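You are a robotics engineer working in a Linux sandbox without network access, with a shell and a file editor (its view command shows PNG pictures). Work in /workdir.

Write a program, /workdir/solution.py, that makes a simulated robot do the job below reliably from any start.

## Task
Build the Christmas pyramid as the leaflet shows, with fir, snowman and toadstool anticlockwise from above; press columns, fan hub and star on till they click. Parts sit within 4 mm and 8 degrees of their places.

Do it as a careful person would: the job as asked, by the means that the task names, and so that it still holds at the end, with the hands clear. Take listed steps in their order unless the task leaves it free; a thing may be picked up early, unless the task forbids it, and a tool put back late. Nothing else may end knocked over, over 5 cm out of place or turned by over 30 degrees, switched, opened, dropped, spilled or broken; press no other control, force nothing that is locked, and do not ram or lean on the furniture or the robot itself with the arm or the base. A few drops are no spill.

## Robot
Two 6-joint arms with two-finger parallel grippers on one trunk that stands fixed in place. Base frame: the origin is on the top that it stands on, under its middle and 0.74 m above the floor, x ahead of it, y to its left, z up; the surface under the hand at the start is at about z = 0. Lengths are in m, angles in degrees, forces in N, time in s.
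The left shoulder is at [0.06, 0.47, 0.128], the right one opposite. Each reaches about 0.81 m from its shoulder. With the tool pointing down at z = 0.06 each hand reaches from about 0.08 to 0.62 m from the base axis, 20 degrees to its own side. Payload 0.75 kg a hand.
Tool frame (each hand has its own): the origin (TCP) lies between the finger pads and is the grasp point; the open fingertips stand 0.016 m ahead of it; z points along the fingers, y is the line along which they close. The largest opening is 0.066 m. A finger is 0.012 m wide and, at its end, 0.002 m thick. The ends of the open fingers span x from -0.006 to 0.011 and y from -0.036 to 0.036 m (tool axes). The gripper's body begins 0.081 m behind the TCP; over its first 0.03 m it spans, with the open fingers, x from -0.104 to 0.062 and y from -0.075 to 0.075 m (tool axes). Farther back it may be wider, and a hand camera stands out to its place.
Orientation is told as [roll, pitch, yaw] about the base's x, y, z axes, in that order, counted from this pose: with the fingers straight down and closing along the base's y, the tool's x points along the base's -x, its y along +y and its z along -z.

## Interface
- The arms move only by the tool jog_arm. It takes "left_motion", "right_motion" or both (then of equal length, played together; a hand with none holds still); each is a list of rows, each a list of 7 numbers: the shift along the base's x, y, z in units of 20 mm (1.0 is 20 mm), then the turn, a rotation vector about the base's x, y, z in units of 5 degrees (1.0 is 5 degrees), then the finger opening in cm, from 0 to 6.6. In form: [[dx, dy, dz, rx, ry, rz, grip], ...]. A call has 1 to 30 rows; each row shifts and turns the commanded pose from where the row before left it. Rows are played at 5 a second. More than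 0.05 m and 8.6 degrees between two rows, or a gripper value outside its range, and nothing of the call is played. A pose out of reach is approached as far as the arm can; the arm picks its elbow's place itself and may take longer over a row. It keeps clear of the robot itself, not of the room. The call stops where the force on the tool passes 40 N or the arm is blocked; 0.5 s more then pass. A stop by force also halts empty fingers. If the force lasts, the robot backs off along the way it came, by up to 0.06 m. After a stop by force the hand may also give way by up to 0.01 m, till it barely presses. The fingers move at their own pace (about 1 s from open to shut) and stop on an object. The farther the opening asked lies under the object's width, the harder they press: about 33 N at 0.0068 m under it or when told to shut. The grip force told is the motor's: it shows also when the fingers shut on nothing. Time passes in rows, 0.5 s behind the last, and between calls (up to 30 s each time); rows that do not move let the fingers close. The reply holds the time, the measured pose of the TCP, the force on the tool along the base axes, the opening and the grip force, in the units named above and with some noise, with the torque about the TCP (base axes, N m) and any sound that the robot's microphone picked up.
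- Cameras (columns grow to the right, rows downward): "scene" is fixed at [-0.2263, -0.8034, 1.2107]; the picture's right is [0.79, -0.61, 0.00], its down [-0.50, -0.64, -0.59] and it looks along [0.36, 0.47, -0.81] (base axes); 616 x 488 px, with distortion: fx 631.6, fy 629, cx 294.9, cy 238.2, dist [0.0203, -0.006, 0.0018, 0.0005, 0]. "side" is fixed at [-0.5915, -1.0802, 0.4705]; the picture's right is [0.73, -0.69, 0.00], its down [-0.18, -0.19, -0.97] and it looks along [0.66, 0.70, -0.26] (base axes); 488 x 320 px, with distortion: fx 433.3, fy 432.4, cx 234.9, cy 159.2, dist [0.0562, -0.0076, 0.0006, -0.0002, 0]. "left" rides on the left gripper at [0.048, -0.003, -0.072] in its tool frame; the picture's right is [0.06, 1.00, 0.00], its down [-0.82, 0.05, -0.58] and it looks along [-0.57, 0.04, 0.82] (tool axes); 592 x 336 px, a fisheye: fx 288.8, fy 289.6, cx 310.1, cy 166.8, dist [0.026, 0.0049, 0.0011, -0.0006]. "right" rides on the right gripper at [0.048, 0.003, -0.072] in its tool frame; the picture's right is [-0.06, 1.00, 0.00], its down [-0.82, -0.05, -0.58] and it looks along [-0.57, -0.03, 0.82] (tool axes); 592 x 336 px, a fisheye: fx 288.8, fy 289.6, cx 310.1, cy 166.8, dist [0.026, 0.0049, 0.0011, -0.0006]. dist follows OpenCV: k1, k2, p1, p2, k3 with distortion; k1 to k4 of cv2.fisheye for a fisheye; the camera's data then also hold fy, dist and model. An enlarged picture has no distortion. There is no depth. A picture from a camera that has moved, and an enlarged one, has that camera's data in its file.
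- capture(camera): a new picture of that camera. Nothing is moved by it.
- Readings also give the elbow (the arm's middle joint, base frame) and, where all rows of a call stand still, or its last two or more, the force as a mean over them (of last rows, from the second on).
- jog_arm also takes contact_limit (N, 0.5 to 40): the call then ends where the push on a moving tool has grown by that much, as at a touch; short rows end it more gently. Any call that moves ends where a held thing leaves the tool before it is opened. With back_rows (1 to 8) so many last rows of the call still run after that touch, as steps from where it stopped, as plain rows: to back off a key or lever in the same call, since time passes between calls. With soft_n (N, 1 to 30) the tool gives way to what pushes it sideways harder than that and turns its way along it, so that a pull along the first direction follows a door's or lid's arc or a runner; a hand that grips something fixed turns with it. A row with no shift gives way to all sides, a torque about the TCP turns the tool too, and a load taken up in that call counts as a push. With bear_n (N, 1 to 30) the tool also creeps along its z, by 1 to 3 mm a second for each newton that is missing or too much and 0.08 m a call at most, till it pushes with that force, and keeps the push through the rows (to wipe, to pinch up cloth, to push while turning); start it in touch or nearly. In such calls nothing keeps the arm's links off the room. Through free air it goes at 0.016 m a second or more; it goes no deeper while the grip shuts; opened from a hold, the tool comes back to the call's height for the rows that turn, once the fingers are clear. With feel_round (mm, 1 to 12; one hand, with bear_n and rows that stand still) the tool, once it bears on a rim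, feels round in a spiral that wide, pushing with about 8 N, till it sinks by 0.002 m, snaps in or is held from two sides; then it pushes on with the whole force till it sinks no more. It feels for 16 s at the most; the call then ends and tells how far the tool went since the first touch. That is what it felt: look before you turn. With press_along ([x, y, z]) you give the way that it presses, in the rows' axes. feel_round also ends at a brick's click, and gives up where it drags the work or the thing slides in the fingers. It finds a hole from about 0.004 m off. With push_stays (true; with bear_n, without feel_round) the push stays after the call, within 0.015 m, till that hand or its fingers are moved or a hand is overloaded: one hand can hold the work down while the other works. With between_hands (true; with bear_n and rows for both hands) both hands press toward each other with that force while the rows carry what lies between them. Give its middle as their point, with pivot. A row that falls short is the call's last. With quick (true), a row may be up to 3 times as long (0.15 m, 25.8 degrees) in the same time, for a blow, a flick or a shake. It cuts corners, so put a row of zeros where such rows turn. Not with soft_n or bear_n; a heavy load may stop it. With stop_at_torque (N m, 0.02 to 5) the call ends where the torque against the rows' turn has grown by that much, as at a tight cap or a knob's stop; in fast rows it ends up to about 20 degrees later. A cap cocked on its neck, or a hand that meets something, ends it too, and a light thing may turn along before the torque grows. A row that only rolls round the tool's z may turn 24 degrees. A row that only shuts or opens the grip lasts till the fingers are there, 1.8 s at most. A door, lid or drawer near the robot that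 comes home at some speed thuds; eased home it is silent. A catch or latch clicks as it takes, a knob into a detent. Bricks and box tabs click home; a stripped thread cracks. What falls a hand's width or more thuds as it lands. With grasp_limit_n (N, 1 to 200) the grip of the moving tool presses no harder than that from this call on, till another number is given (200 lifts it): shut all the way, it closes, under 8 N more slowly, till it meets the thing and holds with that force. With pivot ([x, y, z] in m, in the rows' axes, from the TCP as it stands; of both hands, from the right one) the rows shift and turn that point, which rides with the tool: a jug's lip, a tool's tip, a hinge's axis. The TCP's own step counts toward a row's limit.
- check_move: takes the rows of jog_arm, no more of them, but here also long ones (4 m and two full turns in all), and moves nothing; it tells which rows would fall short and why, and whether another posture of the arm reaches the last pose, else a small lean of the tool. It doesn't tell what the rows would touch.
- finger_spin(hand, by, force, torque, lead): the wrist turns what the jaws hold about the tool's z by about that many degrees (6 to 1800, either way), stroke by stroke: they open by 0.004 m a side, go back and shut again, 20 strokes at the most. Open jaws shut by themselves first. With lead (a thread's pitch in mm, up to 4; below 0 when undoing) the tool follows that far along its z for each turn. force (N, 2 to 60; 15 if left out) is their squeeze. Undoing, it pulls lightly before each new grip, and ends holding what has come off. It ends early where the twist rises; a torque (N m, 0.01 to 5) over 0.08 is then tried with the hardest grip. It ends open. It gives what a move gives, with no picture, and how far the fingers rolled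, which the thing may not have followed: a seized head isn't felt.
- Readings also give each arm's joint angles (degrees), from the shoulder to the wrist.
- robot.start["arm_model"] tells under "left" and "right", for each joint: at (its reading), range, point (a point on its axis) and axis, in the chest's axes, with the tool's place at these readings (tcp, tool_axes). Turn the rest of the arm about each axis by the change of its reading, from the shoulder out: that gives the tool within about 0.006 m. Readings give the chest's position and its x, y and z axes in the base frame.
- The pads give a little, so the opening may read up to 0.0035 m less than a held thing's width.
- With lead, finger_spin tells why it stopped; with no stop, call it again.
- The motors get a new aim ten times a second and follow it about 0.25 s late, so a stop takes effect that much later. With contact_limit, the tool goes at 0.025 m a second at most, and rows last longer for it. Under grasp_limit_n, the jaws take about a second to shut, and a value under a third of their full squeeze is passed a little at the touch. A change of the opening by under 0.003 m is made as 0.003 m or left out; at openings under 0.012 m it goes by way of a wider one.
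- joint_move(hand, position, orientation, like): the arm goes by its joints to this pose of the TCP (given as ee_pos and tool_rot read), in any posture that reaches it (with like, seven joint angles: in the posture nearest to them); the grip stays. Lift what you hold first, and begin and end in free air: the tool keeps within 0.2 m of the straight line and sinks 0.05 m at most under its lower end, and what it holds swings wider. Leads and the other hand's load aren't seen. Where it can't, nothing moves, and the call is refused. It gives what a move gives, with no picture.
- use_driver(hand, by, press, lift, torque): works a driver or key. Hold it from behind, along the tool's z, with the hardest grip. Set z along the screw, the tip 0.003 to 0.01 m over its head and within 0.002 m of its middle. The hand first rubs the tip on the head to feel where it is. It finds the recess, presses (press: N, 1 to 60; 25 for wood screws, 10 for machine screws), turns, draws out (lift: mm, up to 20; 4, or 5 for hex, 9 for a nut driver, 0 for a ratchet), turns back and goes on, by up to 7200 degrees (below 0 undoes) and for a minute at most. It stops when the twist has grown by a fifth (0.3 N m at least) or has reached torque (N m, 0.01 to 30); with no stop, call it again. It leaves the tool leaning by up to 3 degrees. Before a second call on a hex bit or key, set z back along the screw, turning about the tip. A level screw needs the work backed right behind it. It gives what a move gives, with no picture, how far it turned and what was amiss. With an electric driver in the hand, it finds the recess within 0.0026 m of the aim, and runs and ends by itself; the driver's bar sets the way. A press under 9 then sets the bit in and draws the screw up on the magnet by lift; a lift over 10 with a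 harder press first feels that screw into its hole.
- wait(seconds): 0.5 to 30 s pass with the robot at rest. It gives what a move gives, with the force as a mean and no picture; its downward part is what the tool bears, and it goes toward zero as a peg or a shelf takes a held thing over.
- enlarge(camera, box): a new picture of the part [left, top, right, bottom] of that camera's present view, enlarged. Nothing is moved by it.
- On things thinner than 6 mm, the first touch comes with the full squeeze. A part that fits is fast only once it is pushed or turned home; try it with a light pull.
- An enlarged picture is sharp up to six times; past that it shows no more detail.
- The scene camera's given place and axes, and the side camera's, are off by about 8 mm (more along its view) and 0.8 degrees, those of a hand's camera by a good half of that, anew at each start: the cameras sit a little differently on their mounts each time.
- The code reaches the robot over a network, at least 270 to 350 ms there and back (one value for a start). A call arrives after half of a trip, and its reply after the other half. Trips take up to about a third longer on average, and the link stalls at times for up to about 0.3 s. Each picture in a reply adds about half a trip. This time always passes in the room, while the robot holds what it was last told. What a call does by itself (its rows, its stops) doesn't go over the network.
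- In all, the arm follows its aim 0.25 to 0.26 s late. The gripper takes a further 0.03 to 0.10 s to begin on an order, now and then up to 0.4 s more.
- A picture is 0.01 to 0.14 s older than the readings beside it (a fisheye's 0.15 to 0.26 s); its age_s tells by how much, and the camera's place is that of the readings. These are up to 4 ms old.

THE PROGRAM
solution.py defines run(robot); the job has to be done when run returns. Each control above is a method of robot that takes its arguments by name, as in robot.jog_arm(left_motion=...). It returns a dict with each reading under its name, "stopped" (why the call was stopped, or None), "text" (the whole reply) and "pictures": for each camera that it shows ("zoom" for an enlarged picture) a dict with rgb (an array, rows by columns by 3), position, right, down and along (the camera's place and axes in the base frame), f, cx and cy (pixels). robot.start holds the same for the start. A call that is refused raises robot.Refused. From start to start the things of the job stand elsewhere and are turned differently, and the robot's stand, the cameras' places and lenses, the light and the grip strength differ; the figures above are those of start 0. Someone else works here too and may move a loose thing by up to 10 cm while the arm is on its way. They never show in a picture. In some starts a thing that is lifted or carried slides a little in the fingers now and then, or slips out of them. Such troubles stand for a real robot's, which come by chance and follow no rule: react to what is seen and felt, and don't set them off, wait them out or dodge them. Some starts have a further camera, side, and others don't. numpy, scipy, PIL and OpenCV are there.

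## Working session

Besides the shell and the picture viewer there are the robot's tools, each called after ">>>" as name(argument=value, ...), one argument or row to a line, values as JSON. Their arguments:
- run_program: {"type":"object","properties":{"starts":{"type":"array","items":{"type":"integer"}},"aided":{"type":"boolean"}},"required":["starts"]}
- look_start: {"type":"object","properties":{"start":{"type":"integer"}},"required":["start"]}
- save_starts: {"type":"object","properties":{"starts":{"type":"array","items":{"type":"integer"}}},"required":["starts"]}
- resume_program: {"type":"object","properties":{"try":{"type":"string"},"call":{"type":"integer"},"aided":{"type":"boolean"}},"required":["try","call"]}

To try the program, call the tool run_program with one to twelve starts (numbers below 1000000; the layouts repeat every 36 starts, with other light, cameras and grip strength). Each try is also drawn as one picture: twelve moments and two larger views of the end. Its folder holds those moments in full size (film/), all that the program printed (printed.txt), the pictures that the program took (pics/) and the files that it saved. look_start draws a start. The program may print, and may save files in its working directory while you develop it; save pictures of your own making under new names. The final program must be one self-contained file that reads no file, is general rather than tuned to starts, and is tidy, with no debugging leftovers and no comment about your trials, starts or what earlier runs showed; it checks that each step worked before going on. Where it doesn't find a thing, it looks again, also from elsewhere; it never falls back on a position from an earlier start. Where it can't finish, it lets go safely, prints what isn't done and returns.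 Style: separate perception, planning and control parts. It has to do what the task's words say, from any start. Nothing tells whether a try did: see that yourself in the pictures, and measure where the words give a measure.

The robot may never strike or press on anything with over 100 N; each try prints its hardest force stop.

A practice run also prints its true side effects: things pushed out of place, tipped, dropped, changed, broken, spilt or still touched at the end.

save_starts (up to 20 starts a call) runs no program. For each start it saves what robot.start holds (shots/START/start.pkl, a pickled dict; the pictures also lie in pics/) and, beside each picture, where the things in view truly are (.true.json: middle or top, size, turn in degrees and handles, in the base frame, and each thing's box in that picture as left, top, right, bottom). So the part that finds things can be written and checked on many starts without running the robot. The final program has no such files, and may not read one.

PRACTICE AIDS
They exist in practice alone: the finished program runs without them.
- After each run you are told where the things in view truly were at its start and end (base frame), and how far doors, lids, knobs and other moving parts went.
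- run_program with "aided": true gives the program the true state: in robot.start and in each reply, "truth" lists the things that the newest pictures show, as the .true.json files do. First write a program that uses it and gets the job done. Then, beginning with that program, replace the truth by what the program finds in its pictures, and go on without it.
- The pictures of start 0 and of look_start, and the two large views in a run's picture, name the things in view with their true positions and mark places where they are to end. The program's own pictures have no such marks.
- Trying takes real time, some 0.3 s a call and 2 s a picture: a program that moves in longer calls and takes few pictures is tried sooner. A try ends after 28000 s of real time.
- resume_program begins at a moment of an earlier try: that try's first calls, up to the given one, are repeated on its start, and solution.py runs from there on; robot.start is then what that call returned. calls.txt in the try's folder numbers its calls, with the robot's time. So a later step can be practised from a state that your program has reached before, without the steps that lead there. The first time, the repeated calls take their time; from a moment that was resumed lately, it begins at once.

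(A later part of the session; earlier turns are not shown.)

```bash
cd /workdir; ls; ls src dev runs; wc -l src/*.py
```

```text
dev
pics
runs
shots
solution.py
src
start0
tools
dev:
__pycache__
base0.py
c1.py
c2.py
c3.py
c4.py
c5.py
cal008.pkl
eng.py
ex.py
f_base.py
f_base2.py
f_finger.py
f_finger2.py
f_lathes.py
f_rest.py
f_vane.py
s0.py
shapefit.py
t1.py
t2.py
t3.py

runs:
002_start0
003_start0
004_start0
005_start0
006_start8
007_start2
008_start0
009_start0
010_start0
010_start3
011_start0
011_start3
011_start5
012_start0
012_start3
013_start0
014_start0
014_start3

src:
00_head.py
10_maths.py
20_mesh.py
30_shapes.py
35_paints.py
40_vision.py
50_chain.py
70_arm.py
    9 src/00_head.py
   90 src/10_maths.py
   91 src/20_mesh.py
  159 src/30_shapes.py
   16 src/35_paints.py
  255 src/40_vision.py
   89 src/50_chain.py
   84 src/70_arm.py
  793 total
```

```bash
cd /workdir; cat src/00_head.py src/10_maths.py src/20_mesh.py src/30_shapes.py src/35_paints.py
```

```text
"""Builds the Christmas pyramid with two arms, in the order of the leaflet."""

from collections import namedtuple
from functools import cached_property

import cv2
import numpy as np
from scipy.spatial import ConvexHull
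from scipy.spatial.transform import Rotation
# ----------------------------------------------------------------------------
# Geometry
# ----------------------------------------------------------------------------

MM = 0.001
DEG = np.pi / 180
EX, EY, EZ = np.eye(3)
TOOL_DOWN = np.diag([-1.0, 1.0, -1.0])


def unit(v):
    v = np.asarray(v, float)
    return v / (np.linalg.norm(v, axis=-1, keepdims=True) + 1e-12)


def norm(v):
    return float(np.linalg.norm(v))


def wrap(angle, period=2 * np.pi):
    return (angle + period / 2) % period - period / 2


def skew(v):
    return np.array([[0, -v[2], v[1]], [v[2], 0, -v[0]], [-v[1], v[0], 0.0]])


def rot(vector):
    """Rotation matrix of a rotation vector."""
    return cv2.Rodrigues(np.asarray(vector, float))[0]


def rotvec(matrix):
    return Rotation.from_matrix(matrix).as_rotvec()


def turn_between(a, b):
    """The shortest rotation that takes direction a to direction b."""
    a, b = unit(a), unit(b)
    axis = np.cross(a, b)
    if norm(axis) < 1e-9:
        axis = np.cross(a, EX if abs(a[0]) < 0.9 else EY)
    return rot(unit(axis) * np.arccos(np.clip(a @ b, -1, 1)))


def angle_between(a, b):
    return float(np.arccos(np.clip(unit(a) @ unit(b), -1, 1)))


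def frame(rotation=None, origin=(0, 0, 0)):
    pose = np.eye(4)
    if rotation is not None:
        pose[:3, :3] = rotation
    pose[:3, 3] = origin
    return pose


def upright(origin, yaw=0.0):
    return frame(rot(EZ * yaw), origin)


def heading(pose):
    return float(np.arctan2(pose[1, 0], pose[0, 0]))


def inverse(pose):
    return frame(pose[:3, :3].T, -pose[:3, :3].T @ pose[:3, 3])


def apply(pose, points):
    return np.asarray(points, float) @ pose[:3, :3].T + pose[:3, 3]


def shifted(pose, shift):
    return frame(pose[:3, :3], pose[:3, 3] + shift)


def nudged(pose, twist):
    """The pose shifted by twist[:3] and turned about its origin by twist[3:]."""
    return frame(rot(twist[3:]) @ pose[:3, :3], pose[:3, 3] + twist[:3])


def twist_between(start, end):
    return np.r_[end[:3, 3] - start[:3, 3], rotvec(end[:3, :3] @ start[:3, :3].T)]


def polar(radius, angle, z=0.0):
    return np.array([radius * np.cos(angle), radius * np.sin(angle), z])


# ----------------------------------------------------------------------------
# Perception: solid models
# ----------------------------------------------------------------------------

TABLE, WOOD, PALE, BROWN, GOLD, STEEL, WHITE, RED, GREEN, BLACK, HOLLOW = range(11)


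class Mesh:
    """A closed skin lofted over rings (mm); a ring of one point is an apex."""

    def __init__(self, rings, paints, closed=False):
        rings = [np.atleast_2d(np.asarray(ring, float)) for ring in rings]
        count = max(len(ring) for ring in rings)
        first = np.cumsum([0] + [len(ring) for ring in rings])
        index = [first[i] + np.arange(count) % len(ring) for i, ring in enumerate(rings)]
        if closed:
            index.append(index[0])
        faces, paint = [], []
        for low, high, colour in zip(index, index[1:], np.broadcast_to(paints, len(index) - 1)):
            for face in (np.c_[low, np.roll(low, -1), np.roll(high, -1)],
                         np.c_[low, np.roll(high, -1), high]):
                if len(set(face[0])) == 3:
                    faces.append(face)
                    paint.append(np.full(count, colour))
        self.verts = np.vstack(rings) * MM
        self.faces = np.vstack(faces)
        self.paint = np.concatenate(paint)
        a, b, c = self.verts[self.faces.T]
        if np.sum(np.cross(a, b) * c) < 0:
            self.faces = self.faces[:, ::-1]
            a, c = c, a
        self.normals = unit(np.cross(b - a, c - a))
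        self.centre = (self.verts.min(0) + self.verts.max(0)) / 2
        self.radius = np.linalg.norm(self.verts - self.centre, axis=1).max()
        halves = np.sort(np.stack([self.faces, np.roll(self.faces, -1, 1)], 2).reshape(-1, 2), 1)
        order = np.lexsort(halves.T)
        self.edges = halves[order[::2]]
        self.sides = (order // 3).reshape(-1, 2)
        left, right = self.sides.T
        bent = np.sum(self.normals[left] * self.normals[right], 1) < np.cos(33 * DEG)
        self.marked = bent | (self.paint[left] != self.paint[right])

    def facing(self, eye):
        return np.sum(self.normals * (eye - self.verts[self.faces[:, 0]]), 1) > 0

    def visible_edges(self, eye):
        """Vertex pairs of the outline and of the creases that face the eye."""
        left, right = self.facing(eye)[self.sides.T]
        return self.edges[(left != right) | (left & self.marked)]

    def cast(self, eye, rays):
        """Indices of the rays that hit, with the distance and the face of each hit."""
        towards = self.centre - eye
        near = np.flatnonzero(towards @ towards - np.maximum(rays @ towards, 0) ** 2 < self.radius ** 2)
        front = np.flatnonzero(self.facing(eye)) if len(near) else []
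        if len(front) == 0:
            return near[:0], np.zeros(0), near[:0]
        a, b, c = self.verts[self.faces[front].T] - eye
        beams = rays[near].astype(np.float32)
        inside = np.ones((len(near), len(front)), bool)
        for p, q in ((a, b), (b, c), (c, a)):
            inside &= beams @ unit(np.cross(p, q)).astype(np.float32).T <= 0
        ray, face = np.nonzero(inside)
        normal = self.normals[front[face]]
        depth = np.sum(normal * a[face], 1) / np.minimum(np.sum(normal * rays[near[ray]], 1), -1e-9)
        order = np.lexsort((depth, ray))
        nearest = order[np.diff(ray[order], prepend=-1) != 0]
        return near[ray[nearest]], depth[nearest], front[face[nearest]]


def lathe(profile, paints, at=(0, 0, 0), sides=24, closed=False):
    """A turned piece from its (radius, height) profile."""
    angles = np.arange(sides) * 2 * np.pi / sides
    circle = np.c_[np.cos(angles), np.sin(angles), np.zeros(sides)]
    return Mesh([(circle * r if r else 0) + EZ * z + at for r, z in profile], paints, closed)


def loft(rings, paint, place=np.eye(4)):
    """A piece with flat ends over convex rings."""
    rings = [apply(place, ring) for ring in rings]
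    return Mesh([rings[0].mean(0)] + rings + [rings[-1].mean(0)], paint)


def oblong(x0, x1, y0, y1, z):
    return np.array([[x0, y0, z], [x1, y0, z], [x1, y1, z], [x0, y1, z]], float)


def block(x0, x1, y0, y1, z0, z1, paint, place=np.eye(4)):
    return loft([oblong(x0, x1, y0, y1, z0), oblong(x0, x1, y0, y1, z1)], paint, place)



def surface_points(meshes, spacing):
    """Points on the skin of a body, about that far apart."""
    found = []
    for mesh in meshes:
        corners = mesh.verts[mesh.faces]
        longest = np.linalg.norm(corners - np.roll(corners, 1, 1), axis=2).max(1)
        steps = np.ceil(longest / spacing).astype(int)
        for count in np.unique(steps):
            shares = [(i, j, count - i - j) for i in range(count + 1) for j in range(count + 1 - i)]
            found.append((np.array(shares) / count @ corners[steps == count]).reshape(-1, 3))
    points = np.vstack(found)
    points = points[np.argsort(-np.linalg.norm(points - points.mean(0), axis=1))]
    cells = np.floor(points / spacing + 0.5).astype(int) @ [1, 1000, 1000000]
    return points[np.unique(cells, return_index=True)[1]]


class Kind:
    """A sort of thing: its shape, its symmetry about z (0 for round) and its telling paint."""

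    def __init__(self, name, meshes, folds, paint):
        self.name, self.meshes, self.folds, self.paint = name, meshes, folds, paint
        self.verts = np.vstack([mesh.verts for mesh in meshes])
        self.middle = (self.verts.min(0) + self.verts.max(0)) / 2
        self.radius = np.linalg.norm(self.verts - self.middle, axis=1).max()

    @cached_property
    def fine(self):
        return surface_points(self.meshes, max(2 * MM, self.radius / 30))

    @cached_property
    def coarse(self):
        return surface_points(self.meshes, max(10 * MM, self.radius / 14))

    @cached_property
    def mass_centre(self):
        corners = np.vstack([mesh.verts[mesh.faces] for mesh in self.meshes])
        return np.average(corners.sum(1) / 4, 0, np.linalg.det(corners))

    @cached_property
    def rests(self):
        """The poses in which it lies still on the plane z = 0, the steadiest first."""
        hull = ConvexHull(self.verts)
        rests = []
        for corners, plane in zip(self.verts[hull.simplices] - self.mass_centre, hull.equations):
            down = plane[:3]
            sides = np.cross(corners, np.roll(corners, 1, 0)) @ down
            if sides.min() * sides.max() >= -1e-10:
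                same = [abs(np.arccos(down[2]) - np.arccos(other[2])) if self.folds == 0
                        else angle_between(down, other) for _, other, _ in rests]
                if min(same, default=9) > 10 * DEG:
                    rests.append((corners[0] @ down, down, -plane[3]))
        rests.sort(key=lambda rest: rest[0])
        return [frame(turn_between(down, -EZ), EZ * height) for _, down, height in rests]


def thirds(radius, z=0.0, first=0.0):
    return [polar(radius, first + k * 120 * DEG, z) for k in range(3)]


def peg(radius, bottom, top, paint, at=(0, 0, 0)):
    return lathe([(0, bottom), (radius, bottom), (radius, top - 1), (radius - 0.9, top), (0, top)], paint, at, 14)


def ring(inner, outer, height, paint, at=(0, 0, 0)):
    return lathe([(inner, 0), (outer, 0), (outer, height), (inner, height)], paint, at, closed=True)


def base_meshes():
    top = 24.3
    cup = [(0, top), (16.9, top), (16.9, 27.2), (10.1, 27.2), (10.1, 40), (7.04, 40), (7.04, 27.2), (0, 27.2)]
    return ([lathe([(0, 0), (100, 0), (105, 7), (105, 14.7), (100.26, top), (0, top)], BROWN, sides=60),
             lathe([(0, top), (12.9, top), (12.9, 28.1), (0, 28.1)], GOLD), peg(2.5, 28.1, 45, STEEL)]
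            + [peg(3.9, top, 36.8, WOOD, at) for at in thirds(68.5)]
            + [lathe(cup, [GOLD] * 5 + [HOLLOW] * 2, at) for at in thirds(83.41, first=60 * DEG)])


def turntable_meshes():
    spindle = [(0, 7.2), (8.87, 7.2), (8.87, 23.3), (6.47, 28.6), (6.47, 92.9), (3.87, 97.3),
               (3, 97.3), (3, 133.5), (1.7, 135), (0, 135)]
    return ([lathe([(0, 0), (51.66, 0), (51.66, 6.5), (51.17, 7.2), (0, 7.2)], [RED] * 3 + [WHITE], sides=48),
             lathe(spindle, [WOOD] * 6 + [STEEL] * 3, sides=18)]
            + [peg(2.9, 7.2, 17.3, WOOD, at) for at in thirds(34)])


def yoke_meshes():
    return ([ring(3.83, 14.27, 10.7, GREEN)] + [ring(4.45, 11.58, 10.7, GREEN, at) for at in thirds(68.6)]
            + [block(10, 60.6, -6.6, 6.6, 0.3, 10.3, GREEN, upright((0, 0, 0), k * 120 * DEG)) for k in range(3)])


def hub_meshes():
    sockets = [upright((0, 0, 0), k * 60 * DEG) for k in range(6)]
    return ([lathe([(0, 0), (28.65, 0), (28.65, 19.86), (27.71, 21), (0, 21)], RED, sides=36), peg(3.5, 21, 30.8, WOOD)]
            + [block(12.91, 25.68, -5.2, 5.2, 20, 21.02, HOLLOW, socket) for socket in sockets])


def vane_meshes():
    half = [(25.9, 9.95), (71, 22.05), (76.7, 21.2), (81, 18.2), (87.7, 7.7)]
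    blade = half + [(89.3, 0)] + [(x, -y) for x, y in half[::-1]]
    return [block(-5, 31.5, -4.9, 4.9, 0, 12, WOOD), block(-5, 5, -4, 4, -16, 0, WOOD),
            loft([[(x, y, z) for x, y in blade] for z in (-1.25, 1.25)], WOOD, frame(rot(EX * 30 * DEG), (0, 0, 6)))]


def star_meshes():
    collar = [(0, 12), (3.73, 12), (3.73, 1), (4.73, 0), (8.95, 0), (8.95, 13.15), (5.1, 17.7), (3.5, 29), (0, 29)]
    angles, radii = np.arange(10) * 36 * DEG, np.tile([18.88, 8.78], 5)
    rims = [np.c_[radii * np.sin(angles), np.full(10, y), 33.73 + radii * np.cos(angles)] for y in (-2.28, 2.28)]
    return [lathe(collar, [HOLLOW] * 2 + [GOLD] * 6), Mesh([(0, -5, 33.73)] + rims + [(0, 5, 33.73)], GOLD)]


def rack_meshes():
    return ([block(-79, 79, -54, 54, 0, 18.5, PALE)]
            + [lathe([(0, 18), (8.3, 18), (8.3, 18.52), (0, 18.52)], HOLLOW, (x, -28, 0), 16) for x in (-55, 0, 55)])


def tray_meshes():
    return [block(-34, 34, -99, 99, 0, 30, PALE)]


def leaflet_meshes():
    outline = [(0, 0), (142, 266), (146, 264), (200, 0)]
    return [loft([[(x, y, z) for x, z in outline] for y in (-210, 210)], WHITE)]


BASE = Kind("base", base_meshes(), 3, BROWN)
TURNTABLE = Kind("turntable", turntable_meshes(), 3, WHITE)
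FIR = Kind("fir", [lathe([(0, 0), (8.83, 0), (8.83, 12.85), (13.87, 12.85), (6.27, 26.76), (10.88, 26.76),
                          (4.38, 39.65), (7.88, 39.65), (1, 54.5), (0, 54.5)], [HOLLOW] * 2 + [GREEN] * 7)], 0, GREEN)
SNOWMAN = Kind("snowman", [lathe([(0, 0), (10.2, 0), (13.44, 11.06), (11.63, 19.5), (8.92, 24.84), (8.9, 26.77),
                                  (9.36, 31.66), (7.2, 39.25), (10.86, 39.25), (10.86, 40.7), (6.9, 40.7),
                                  (6.9, 51.64), (0, 51.64)], [WHITE] * 4 + [RED] + [WHITE] * 2 + [BLACK] * 5)], 0, WHITE)
TOADSTOOL = Kind("toadstool", [lathe([(0, 0), (9, 0), (9, 24.8), (13.91, 24.8), (14, 28.4), (10.52, 36.8), (3.3, 41),
                                      (0, 41)], [WHITE] * 2 + [RED] * 5)], 0, RED)
COLUMN = Kind("column", [lathe([(0, 0), (10.87, 0), (10.87, 15.9), (6.9, 20.25), (9.23, 24.86), (6.9, 29.76),
                                (9.04, 47.6), (6.94, 78), (9.19, 82.76), (6.94, 87.73), (9.9, 91.87), (9.9, 104.8),
                                (3.9, 104.8), (3.9, 115.9), (2.2, 118), (0, 118)],
                               [WOOD] * 3 + [RED] * 2 + [WOOD] * 2 + [RED] * 2 + [WOOD] * 6, sides=20)], 0, WOOD)
TAPER = Kind("taper", [lathe([(0, 0), (6.87, 0), (6.87, 59.5), (1.95, 67.4), (0, 67.4)], RED, sides=20)], 0, RED)
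YOKE = Kind("yoke", yoke_meshes(), 3, GREEN)
HUB = Kind("hub", hub_meshes(), 6, RED)
VANE = Kind("vane", vane_meshes(), 1, WOOD)
STAR = Kind("star", star_meshes(), 2, GOLD)
RACK = Kind("rack", rack_meshes(), 1, PALE)
TRAY = Kind("tray", tray_meshes(), 2, PALE)
LEAFLET = Kind("leaflet", leaflet_meshes(), 1, WHITE)

# The gripper as convex pieces in the tool's frame; a finger's y counts from its inner tip.
FINGER = [np.vstack([oblong(-1.2, 9, 0, 1.9, 16.3), oblong(-17, 18.6, 4, 20.5, -30)]),
          np.vstack([oblong(-17, 18.6, 4, 20.5, -30), oblong(-28, 28, 5, 26, -50), oblong(-24, 24, 5, 26, -75)])]
PALM = [np.vstack([oblong(x0, x1, -y, y, z0), oblong(x0, x1, -y, y, z1)]) for x0, x1, y, z0, z1 in
        [(-23, 23, 78, -104, -71), (37, 67, 14, -97, -67), (-108, 40, 28, -144, -90), (-38, 38, 38, -230, -100)]]
FINGER_MESHES = [loft(np.split(piece, len(piece) // 4), BLACK) for piece in FINGER]


def finger_bodies(tool, gap):
    """Both fingers as bodies that can hide things from a camera."""
    mirrored = frame(rot(EZ * np.pi), (7.8 * MM, -gap / 2, 0))
    return [(FINGER_MESHES, tool @ frame(None, EY * gap / 2)), (FINGER_MESHES, tool @ mirrored)]

def paint_tones():
    """Mean tone of each paint, and its spread along and across its line of shading."""
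    table = {
        TABLE: (-0.10, 0.13, 4.95, 0.06, 0.06, 0.35), WOOD: (0.22, -0.33, 5.0, 0.06, 0.10, 0.4),
        PALE: (0.14, -0.22, 5.1, 0.05, 0.08, 0.4), BROWN: (0.36, -0.25, 4.55, 0.07, 0.08, 0.35),
        GOLD: (0.25, -0.8, 4.9, 0.12, 0.25, 0.45), STEEL: (0.0, 0.02, 4.8, 0.12, 0.15, 0.5),
        WHITE: (0.03, -0.03, 5.3, 0.04, 0.05, 0.25), RED: (1.0, 0.0, 4.3, 0.25, 0.1, 0.4),
        GREEN: (-0.4, -0.3, 4.3, 0.15, 0.12, 0.45), BLACK: (0.0, 0.0, 3.6, 0.07, 0.07, 0.3),
        HOLLOW: (0.25, -0.2, 3.7, 0.2, 0.2, 0.35)}
    return [(np.float32(v[:3]), np.float32(np.diag(1 / np.array(v[3:]))), 0.5 * np.log(np.prod(v[3:])))
            for _, v in sorted(table.items())]


PAINT_TONES = paint_tones()
```

```bash
cd /workdir; cat src/40_vision.py src/50_chain.py src/70_arm.py
```

```text
# ----------------------------------------------------------------------------
# Perception: pictures, and the fit of a model's edges to them
# ----------------------------------------------------------------------------

class Lens:
    """Projection of a pinhole, a radially distorted or a fisheye camera."""

    def __init__(self, picture):
        self.focal = np.array([picture["f"], picture.get("fy", picture["f"])], float)
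        self.centre = np.array([picture["cx"], picture["cy"]], float)
        self.model = picture.get("model")
        self.dist = picture.get("dist")
        self.size = np.array(picture["rgb"].shape[1::-1])

    def _stretch(self, radius):
        k, square = self.dist, radius * radius
        if self.model == "fisheye":
            return 1 + square * (k[0] + square * (k[1] + square * (k[2] + square * k[3])))
        return 1 + square * (k[0] + square * k[1]) if self.model else np.ones_like(radius)

    def project(self, points):
        points = np.atleast_2d(points)
        aside = np.hypot(points[:, 0], points[:, 1]) + 1e-12
        if self.model == "fisheye":
            radius = np.minimum(np.arctan2(aside, points[:, 2]), 1.8)
        else:
            radius = np.minimum(aside / np.maximum(points[:, 2], 1e-6), 2.5)
        return points[:, :2] * (radius * self._stretch(radius) / aside)[:, None] * self.focal + self.centre

    def rays(self, pixels):
        flat = (np.atleast_2d(pixels) - self.centre) / self.focal
        seen = np.hypot(flat[:, 0], flat[:, 1]) + 1e-12
        radius = seen
        for _ in range(6 if self.model else 0):
            radius = seen / self._stretch(radius)
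        angle = radius if self.model == "fisheye" else np.arctan(radius)
        return np.c_[flat * (np.sin(angle) / seen)[:, None], np.cos(angle)]

    def shows(self, pixels, margin=0):
        return np.all((pixels >= margin) & (pixels <= self.size - 1 - margin), axis=-1)


def told_pose(picture):
    """The camera pose that comes with a picture."""
    u, _, v = np.linalg.svd(np.c_[picture["right"], picture["down"], picture["along"]])
    return frame(u @ v, picture["position"])


def tones(rgb):
    """Per pixel: log red/green, log blue/green and log brightness."""
    logs = np.log(cv2.GaussianBlur(rgb.astype(np.float32), (0, 0), 0.8) + 14)
    return np.dstack([logs[..., 0] - logs[..., 1], logs[..., 2] - logs[..., 1], logs.mean(2)])


def likeness(tone):
    """How well each tone suits each paint, relative to the paint that suits it best."""
    flat = tone.reshape(-1, 3)
    cost = np.empty((len(PAINT_TONES), len(flat)), np.float32)
    for paint, (mean, whiten, bias) in enumerate(PAINT_TONES):
        cost[paint] = 3 * np.log1p(np.sum(((flat - mean) @ whiten) ** 2, 1) / 6) + bias
    return np.exp(cost.min(0) - cost).reshape((-1,) + tone.shape[:-1])


def sample(image, pixels):
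    pixels = pixels.astype(np.float32)
    return cv2.remap(image, pixels[..., 0], pixels[..., 1], cv2.INTER_LINEAR, borderMode=cv2.BORDER_REPLICATE)


class View:
    """A picture with the pose of its camera and the bodies that ride with that camera."""

    def __init__(self, picture, pose, tint=(0, 0, 0), riders=()):
        self.rgb = picture["rgb"]
        self.lens = Lens(picture)
        self.pose = pose
        self.riders = list(riders)
        self.tone = tones(self.rgb) - np.asarray(tint, np.float32)
        self._paints = None

    @property
    def paints(self):
        if self._paints is None:
            self._paints = likeness(self.tone)
        return self._paints

    @property
    def eye(self):
        return self.pose[:3, 3]

    def project(self, points):
        return self.lens.project(apply(inverse(self.pose), np.atleast_2d(points)))

    def rays(self, pixels):
        return self.lens.rays(pixels) @ self.pose[:3, :3].T

    def on_level(self, pixels, height):
        rays = self.rays(pixels)
        return self.eye + rays * ((height - self.eye[2]) / np.minimum(rays[:, 2:], -0.02))

    def scale(self, point):
        """Pixels per metre at a point."""
        return self.lens.focal[0] / norm(point - self.eye)

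    def cast(self, pixels, bodies):
        """Distance, paint, normal and body number of what each pixel would show."""
        rays = self.rays(pixels)
        depth = np.full(len(rays), 9.0)
        paint = np.full(len(rays), TABLE)
        normal = np.zeros((len(rays), 3))
        owner = np.full(len(rays), -1)
        for number, (meshes, pose) in enumerate(bodies):
            eye, beams = apply(inverse(pose), self.eye), rays @ pose[:3, :3]
            for mesh in meshes:
                hit, distance, face = mesh.cast(eye, beams)
                nearer = distance < depth[hit]
                hit, face = hit[nearer], face[nearer]
                depth[hit], paint[hit], owner[hit] = distance[nearer], mesh.paint[face], number
                normal[hit] = mesh.normals[face] @ pose[:3, :3].T
        return depth, paint, normal, owner


class Outline:
    """Points along the edges that a body would show in a view, with the paints on both sides."""

    def __init__(self, view, meshes, pose, scenery=(), most=450):
        eye = apply(inverse(pose), view.eye)
        ends = np.vstack([mesh.verts[mesh.visible_edges(eye)] for mesh in meshes])
        tips = view.project(apply(pose, ends.reshape(-1, 3))).reshape(-1, 2, 2)
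        span = np.clip(tips, -30, view.lens.size + 30)
        length = np.linalg.norm(tips[:, 1] - tips[:, 0], axis=1)
        length *= np.all(np.abs(span[:, 1] - span[:, 0]) + (span[:, 0] == tips[:, 0]) > 0, 1)
        total = np.cumsum(np.minimum(length, 900))
        spacing = max(2.5, total[-1] / most / 1.5)
        marks = np.arange(spacing / 2, total[-1], spacing)
        edge = np.searchsorted(total, marks)
        share = ((total[edge] - marks) / np.minimum(length[edge], 900))[:, None]
        points = ends[edge, 0] * share + ends[edge, 1] * (1 - share)
        world = apply(pose, points)
        pixels = view.project(world)
        along = unit(view.project(apply(pose, points + 1e-4 * unit(ends[edge, 1] - ends[edge, 0]))) - pixels)
        across = np.c_[-along[:, 1], along[:, 0]]
        bodies = [(meshes, pose)] + list(scenery) + view.riders
        probes = np.vstack([pixels, pixels - 1.6 * across, pixels + 1.6 * across])
        depth, paint, normal, owner = (np.stack(np.split(x, 3)) for x in view.cast(probes, bodies))
        keep = view.lens.shows(pixels, 3) & (depth[0] > np.linalg.norm(world - view.eye, axis=1) - 0.6 * MM)
        keep &= (owner[1] == 0) | (owner[2] == 0)
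        self.step = np.abs(depth[1] - depth[2]) > 3 * MM + 8 / view.scale(pose[:3, 3])
        keep &= (paint[1] != paint[2]) | self.step | (np.sum(normal[1] * normal[2], 1) < 0.8)
        self.view, self.step, self.source = view, self.step[keep], (edge[keep], share[keep])
        self.points, self.pixels, self.across = points[keep], pixels[keep], across[keep]
        self.paint, self.own = paint[1:, keep], owner[1:, keep] == 0
        self.plain = self.paint[0] != self.paint[1]

    def __len__(self):
        return len(self.points)

    def _suits(self, pixels, side):
        """Likeness of the pixels (one row a point) to the paint expected on that side."""
        x, y = np.moveaxis(np.clip(np.rint(pixels), 0, self.view.lens.size - 1).astype(int), -1, 0)
        value = self.view.paints[self.paint[side][:, None], y, x]
        floor = np.where(self.own[side], 0.04, 0.2)[:, None]
        return floor + (1 - floor) * value

    def find_edges(self, reach):
        """Offsets and merits of the likeliest picture edges on the normal of each point."""
        offsets = np.arange(-reach - 2, reach + 3.0)
        line = self.pixels[:, None] + self.across[:, None] * offsets[:, None]
        along = np.c_[self.across[:, 1], -self.across[:, 0]][:, None]
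        tone = sum(sample(self.view.tone, line + k * along) for k in (-1.3, 0, 1.3)) / 3
        weights = np.where(self.plain[:, None], [1.0, 1.0, 0.6], [0.3, 0.3, 1.0])[:, None]
        slope = np.linalg.norm((tone[:, 2:] - tone[:, :-2]) * weights, axis=2)
        before, here, after = slope[:, :-2], slope[:, 1:-1], slope[:, 2:]
        peak = (here >= before) & (here > after)
        place = offsets[2:-2] + 0.5 * (after - before) / np.maximum(2 * here - before - after, 1e-6) * peak
        spots = self.pixels[:, None] + self.across[:, None] * place[..., None]
        merit = peak * here ** 2 / (here ** 2 + 0.07 ** 2) * self.view.lens.shows(spots, 2)
        merit *= self._suits(spots - 2.5 * self.across[:, None], 0) * self._suits(spots + 2.5 * self.across[:, None], 1)
        best = np.argsort(-merit, 1)[:, :8]
        return np.take_along_axis(place, best, 1), np.take_along_axis(merit, best, 1)

    def best_shift(self, reach):
        """The shift in the picture that suits the paints best, and its score."""
        step = max(1.0, reach / 16)
        grid = np.arange(-reach, reach + 0.1, step)
        shifts = np.stack(np.meshgrid(grid, grid), -1).reshape(-1, 2)
        score = np.zeros(len(shifts))
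        spots = self.pixels[:, None] + shifts
        for depth in (0.8 * step + 1, 2 * step + 2):
            offset = depth * self.across[:, None]
            score += (self._suits(spots - offset, 0) * self._suits(spots + offset, 1))[self.plain].sum(0)
        score *= (1 - 0.1 * np.sum(shifts ** 2, 1) / reach ** 2) / (2 * max(self.plain.sum(), 1))
        return shifts[score.argmax()], score.max()

    def misfit(self, pose):
        """Offset of each point along its normal at another pose, and its rate with a twist."""
        world = apply(pose, self.points)
        pixels = self.view.project(world)
        rate = np.stack([np.sum((self.view.project(world + 1e-5 * axis) - pixels) * self.across, 1)
                         for axis in np.eye(3)], 1) / 1e-5
        return np.sum((pixels - self.pixels) * self.across, 1), np.c_[rate, np.cross(world - pose[:3, 3], rate)]


def spread(shift, tilt, spin=None, rise=None):
    """Information matrix of a pose that is known within these limits (m, degrees)."""
    sigma = [shift, shift, shift if rise is None else rise, tilt * DEG, tilt * DEG,
             (tilt if spin is None else spin) * DEG]
    return np.diag(1 / np.square(sigma))


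Fit = namedtuple("Fit", "pose information quality count")
NO_FIT = Fit(None, np.zeros((6, 6)), 0.0, 0)


def fit_body(views, meshes, guess, prior, scenery=(), reach=3 * MM, start=None, most=450):
    """Refine the pose of a body till its edges lie on those of the pictures."""
    pose = guess if start is None else start
    for sharpen in (1, 0.35, 0):
        tracks = []
        for view in views:
            outline = Outline(view, meshes, pose, scenery, most)
            if len(outline) >= 8:
                scale = view.scale(apply(pose, outline.points.mean(0)))
                width = float(np.clip(sharpen * reach * scale, 3, 60))
                tracks.append((outline, width, 0.7 + 0.07 * MM * scale, *outline.find_edges(int(width) + 2)))
        if not tracks:
            return NO_FIT
        for narrow in (0.6, 0.5, 0.4, 0.3, 0.25, 0.2, 0.2):
            information, pull, hits = np.zeros((6, 6)), np.zeros(6), []
            for outline, width, blur, places, merits in tracks:
                offset, rate = outline.misfit(pose)
                sigma = max(narrow * width, blur)
                errors = places - offset[:, None]
                votes = merits * np.exp(-0.5 * (errors / sigma) ** 2)
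                weight = 1 / (votes.sum(1) + 0.12) / (4 * sigma ** 2)
                information += rate.T @ (rate * (weight * votes.sum(1))[:, None])
                pull += rate.T @ (weight * (votes * errors).sum(1))
                hit = (merits * np.exp(-0.5 * (errors / (1.5 * blur)) ** 2)).max(1)
                hits.append(np.c_[np.minimum(hit / 0.4, 1), np.where(outline.plain, 1, 0.25)])
            pose = nudged(pose, np.linalg.solve(information + prior, pull - prior @ twist_between(guess, pose)))
    hits = np.vstack(hits)
    return Fit(pose, information, float(np.average(hits[:, 0], weights=hits[:, 1])), len(hits))


def slide_to_match(view, meshes, pose, reach, scenery=(), level=False):
    """Shift a pose across the line of sight (or on its level) to where the paints suit best."""
    outline = Outline(view, meshes, pose, scenery, most=160)
    if outline.plain.sum() < 8:
        return pose, 0.0
    middle = apply(pose, outline.points.mean(0))
    shift, score = outline.best_shift(max(3.0, reach * view.scale(middle)))
    pixel = view.project(middle) + shift
    moved = view.on_level(pixel, middle[2]) if level else view.eye + view.rays(pixel) * norm(middle - view.eye)
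    return shifted(pose, moved[0] - middle), score


# ----------------------------------------------------------------------------
# Planning: the arm's joints
# ----------------------------------------------------------------------------

def about(axis, angles):
    """Rotation matrices about the y (1) or z (2) axis."""
    angles = np.asarray(angles, float)
    i, j = ((2, 0), (0, 1))[axis - 1]
    turn = np.zeros(angles.shape + (3, 3))
    turn[..., axis, axis] = 1
    turn[..., i, i] = turn[..., j, j] = np.cos(angles)
    turn[..., j, i] = np.sin(angles)
    turn[..., i, j] = -np.sin(angles)
    return turn


class Chain:
    """Waist, shoulder, elbow and a spherical wrist, measured from the robot's arm model."""

    AXES = (2, 1, 1, 2, 1, 2)
    SOFTNESS = np.array([3.0, 1.72, 1.58, 5.6, 5.6, 5.6]) * DEG
    PLAY = np.array([0.27, 0.09, 0.13, 0.18, 0.18, 0.18]) * DEG

    def __init__(self, model, chest):
        used = [i for i, axis in enumerate(model["axis"]) if norm(axis) > 0.5]
        points = np.array(model["point"])[used] + chest
        sense = np.array([1.0 if axis == 1 else np.sign(model["axis"][0][2]) for axis in self.AXES])
        self.limits = np.sort(np.array(model["range"])[used] * DEG * sense[:, None], 1)
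        self.shoulder = points[1]
        waist, lift = np.array(model["at"])[used][:2] * DEG * sense[:2]
        self.upper = (points[2] - points[1]) @ about(2, waist) @ about(1, lift) * [1, 0, 1]
        self.fore = norm(points[4] - points[2])
        self.hand = norm(np.array(model["tcp"]) + chest - points[4])

    def links(self, joints):
        """Axes of the joints, the points that they pass through, and the pose of the tool."""
        turn, turns = np.eye(3), []
        for axis, angle in zip(self.AXES, joints):
            turn = turn @ about(axis, angle)
            turns.append(turn)
        elbow = self.shoulder + turns[1] @ self.upper
        wrist = elbow + turns[2][:, 2] * self.fore
        axes = np.array([each[:, axis] for each, axis in zip(turns, self.AXES)])
        points = np.array([self.shoulder, self.shoulder, elbow, wrist, wrist, wrist])
        return axes, points, frame(turn, wrist + turn[:, 2] * self.hand)

    def forward(self, joints):
        return self.links(joints)[2]

    def jacobian(self, joints):
        axes, points, tool = self.links(joints)
        return np.c_[np.cross(axes, tool[:3, 3] - points), axes].T

    def solve(self, pose):
        """Joint angles for tool poses, elbow up; NaN where the arm is too short."""
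        reach = pose[..., :3, 3] - self.hand * pose[..., :3, 2] - self.shoulder
        waist = np.arctan2(reach[..., 1], reach[..., 0])
        length, upper = np.linalg.norm(reach, axis=-1), norm(self.upper)
        slant = np.arctan2(np.hypot(reach[..., 0], reach[..., 1]), reach[..., 2])
        crook = np.arctan2(self.upper[0], self.upper[2])
        with np.errstate(invalid="ignore"):
            lift = slant - crook - np.arccos((upper ** 2 + length ** 2 - self.fore ** 2) / (2 * upper * length))
            bend = crook + np.arccos((length ** 2 - upper ** 2 - self.fore ** 2) / (2 * upper * self.fore))
        rest = np.swapaxes(about(2, waist) @ about(1, lift + bend), -1, -2) @ pose[..., :3, :3]
        return np.stack([waist, lift, bend, np.arctan2(rest[..., 1, 2], rest[..., 0, 2]),
                         np.arccos(np.clip(rest[..., 2, 2], -1, 1)),
                         np.arctan2(rest[..., 2, 1], -rest[..., 2, 0])], -1)

    def leeway(self, joints):
        """Least distance of any joint from its stop or from a singular posture (radians)."""
        low, high = self.limits.T.copy()
        low[2], low[4] = 16 * DEG, 10 * DEG
        low[3], high[3] = -130 * DEG, 130 * DEG
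        return np.nan_to_num(np.minimum(joints - low, high - joints).min(-1), nan=-1.0)

    def give(self, joints):
        """How far each joint sags under the arm's weight, and how far friction makes it trail."""
        axes, points, tool = self.links(joints)

        def moment(weight_at):
            arm = weight_at - points
            return axes[:, 1] * arm[:, 0] - axes[:, 0] * arm[:, 1]

        load = moment(apply(tool, EZ * -0.138))
        load[1:2] += 0.56 * moment(points[2])[1:2]
        load[1:3] += 0.23 * moment(points[3])[1:3]
        sag = load * self.SOFTNESS
        return sag, self.PLAY + 0.49 * np.abs(sag)


# ----------------------------------------------------------------------------
# Control: one arm
# ----------------------------------------------------------------------------

class Setback(Exception):
    """A step did not go as planned; the job takes stock and tries again."""


class Arm:
    """An arm with its calibrated joints and camera, moved with allowance for sag and friction."""

    def __init__(self, robot, side):
        self.robot, self.side, self.reply = robot, side, robot.start
        self.chain = Chain(robot.start["arm_model"][side], np.array(robot.start["chest position"]))
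        self.lens = Lens(robot.start["pictures"][side])
        self.offsets = np.zeros(6)
        self.mount = inverse(self.read_pose) @ told_pose(robot.start["pictures"][side])
        self.opening = self.gap
        self.aim = self.read_joints
        self.sense = np.zeros(6)

    def reading(self, name):
        return self.reply[f"{self.side}_{name}"]

    @property
    def read_pose(self):
        turn = Rotation.from_euler("xyz", self.reading("tool_rot"), degrees=True)
        return frame(turn.as_matrix() @ TOOL_DOWN, self.reading("ee_pos"))

    @property
    def read_joints(self):
        return self.chain.solve(self.read_pose)

    @property
    def joints(self):
        return self.read_joints + self.offsets

    @property
    def tool(self):
        return self.chain.forward(self.joints)

    @property
    def gap(self):
        return self.reading("finger_gap")

    def play(self, aims, **options):
        """Send aims for the motors; False if the call was cut short."""
        rows, ends, last = [], [], self.aim
        for aim in aims:
            twist = twist_between(self.chain.forward(last), self.chain.forward(aim))
            parts = 1 + int(max(norm(twist[:3]) / 0.049, norm(twist[3:]) / DEG / 8.4))
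            rows += [np.r_[twist[:3] / 0.02 / parts, twist[3:] / DEG / 5 / parts, self.opening * 100].tolist()] * parts
            ends += list(np.linspace(last, aim, parts + 1)[1:])
            last = aim
        for first in range(0, len(rows), 30):
            self.reply = self.robot.jog_arm(**{self.side + "_motion": rows[first:first + 30]}, **options)
            self.aim = ends[first:first + 30][-1]
            if self.reply["stopped"] or "out of reach" in self.reply["text"]:
                self.aim, self.sense = self.read_joints, np.zeros(6)
                return False
        return True

    def aims_for(self, path):
        """Aims that lead the joints along a path: ahead by the friction, above by the sag."""
        place = self.joints
        sag, play = self.chain.give(place)
        trim = (self.aim + self.offsets - place + sag - self.sense * play) * np.abs(self.sense)
        aims = []
        for joints in path:
            step = joints - place
            turns = (step * self.sense <= 0) & (np.abs(step) > 0.02 * DEG)
            self.sense = np.where(turns, np.sign(step), self.sense)
            trim = np.where(turns, -0.1 * play * self.sense, trim)
            if turns[:3].any() and not aims:
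                aims.append(place - self.offsets - sag + self.sense * play + trim)
            place = np.where(step * self.sense > 0, joints, place)
            trim *= np.exp(-np.abs(step).max() / (10 * DEG))
            sag, play = self.chain.give(place)
            aims.append(place - self.offsets - sag + self.sense * play + trim)
        return aims

    def follow(self, path, **options):
        return self.play(self.aims_for(path), **options)
```

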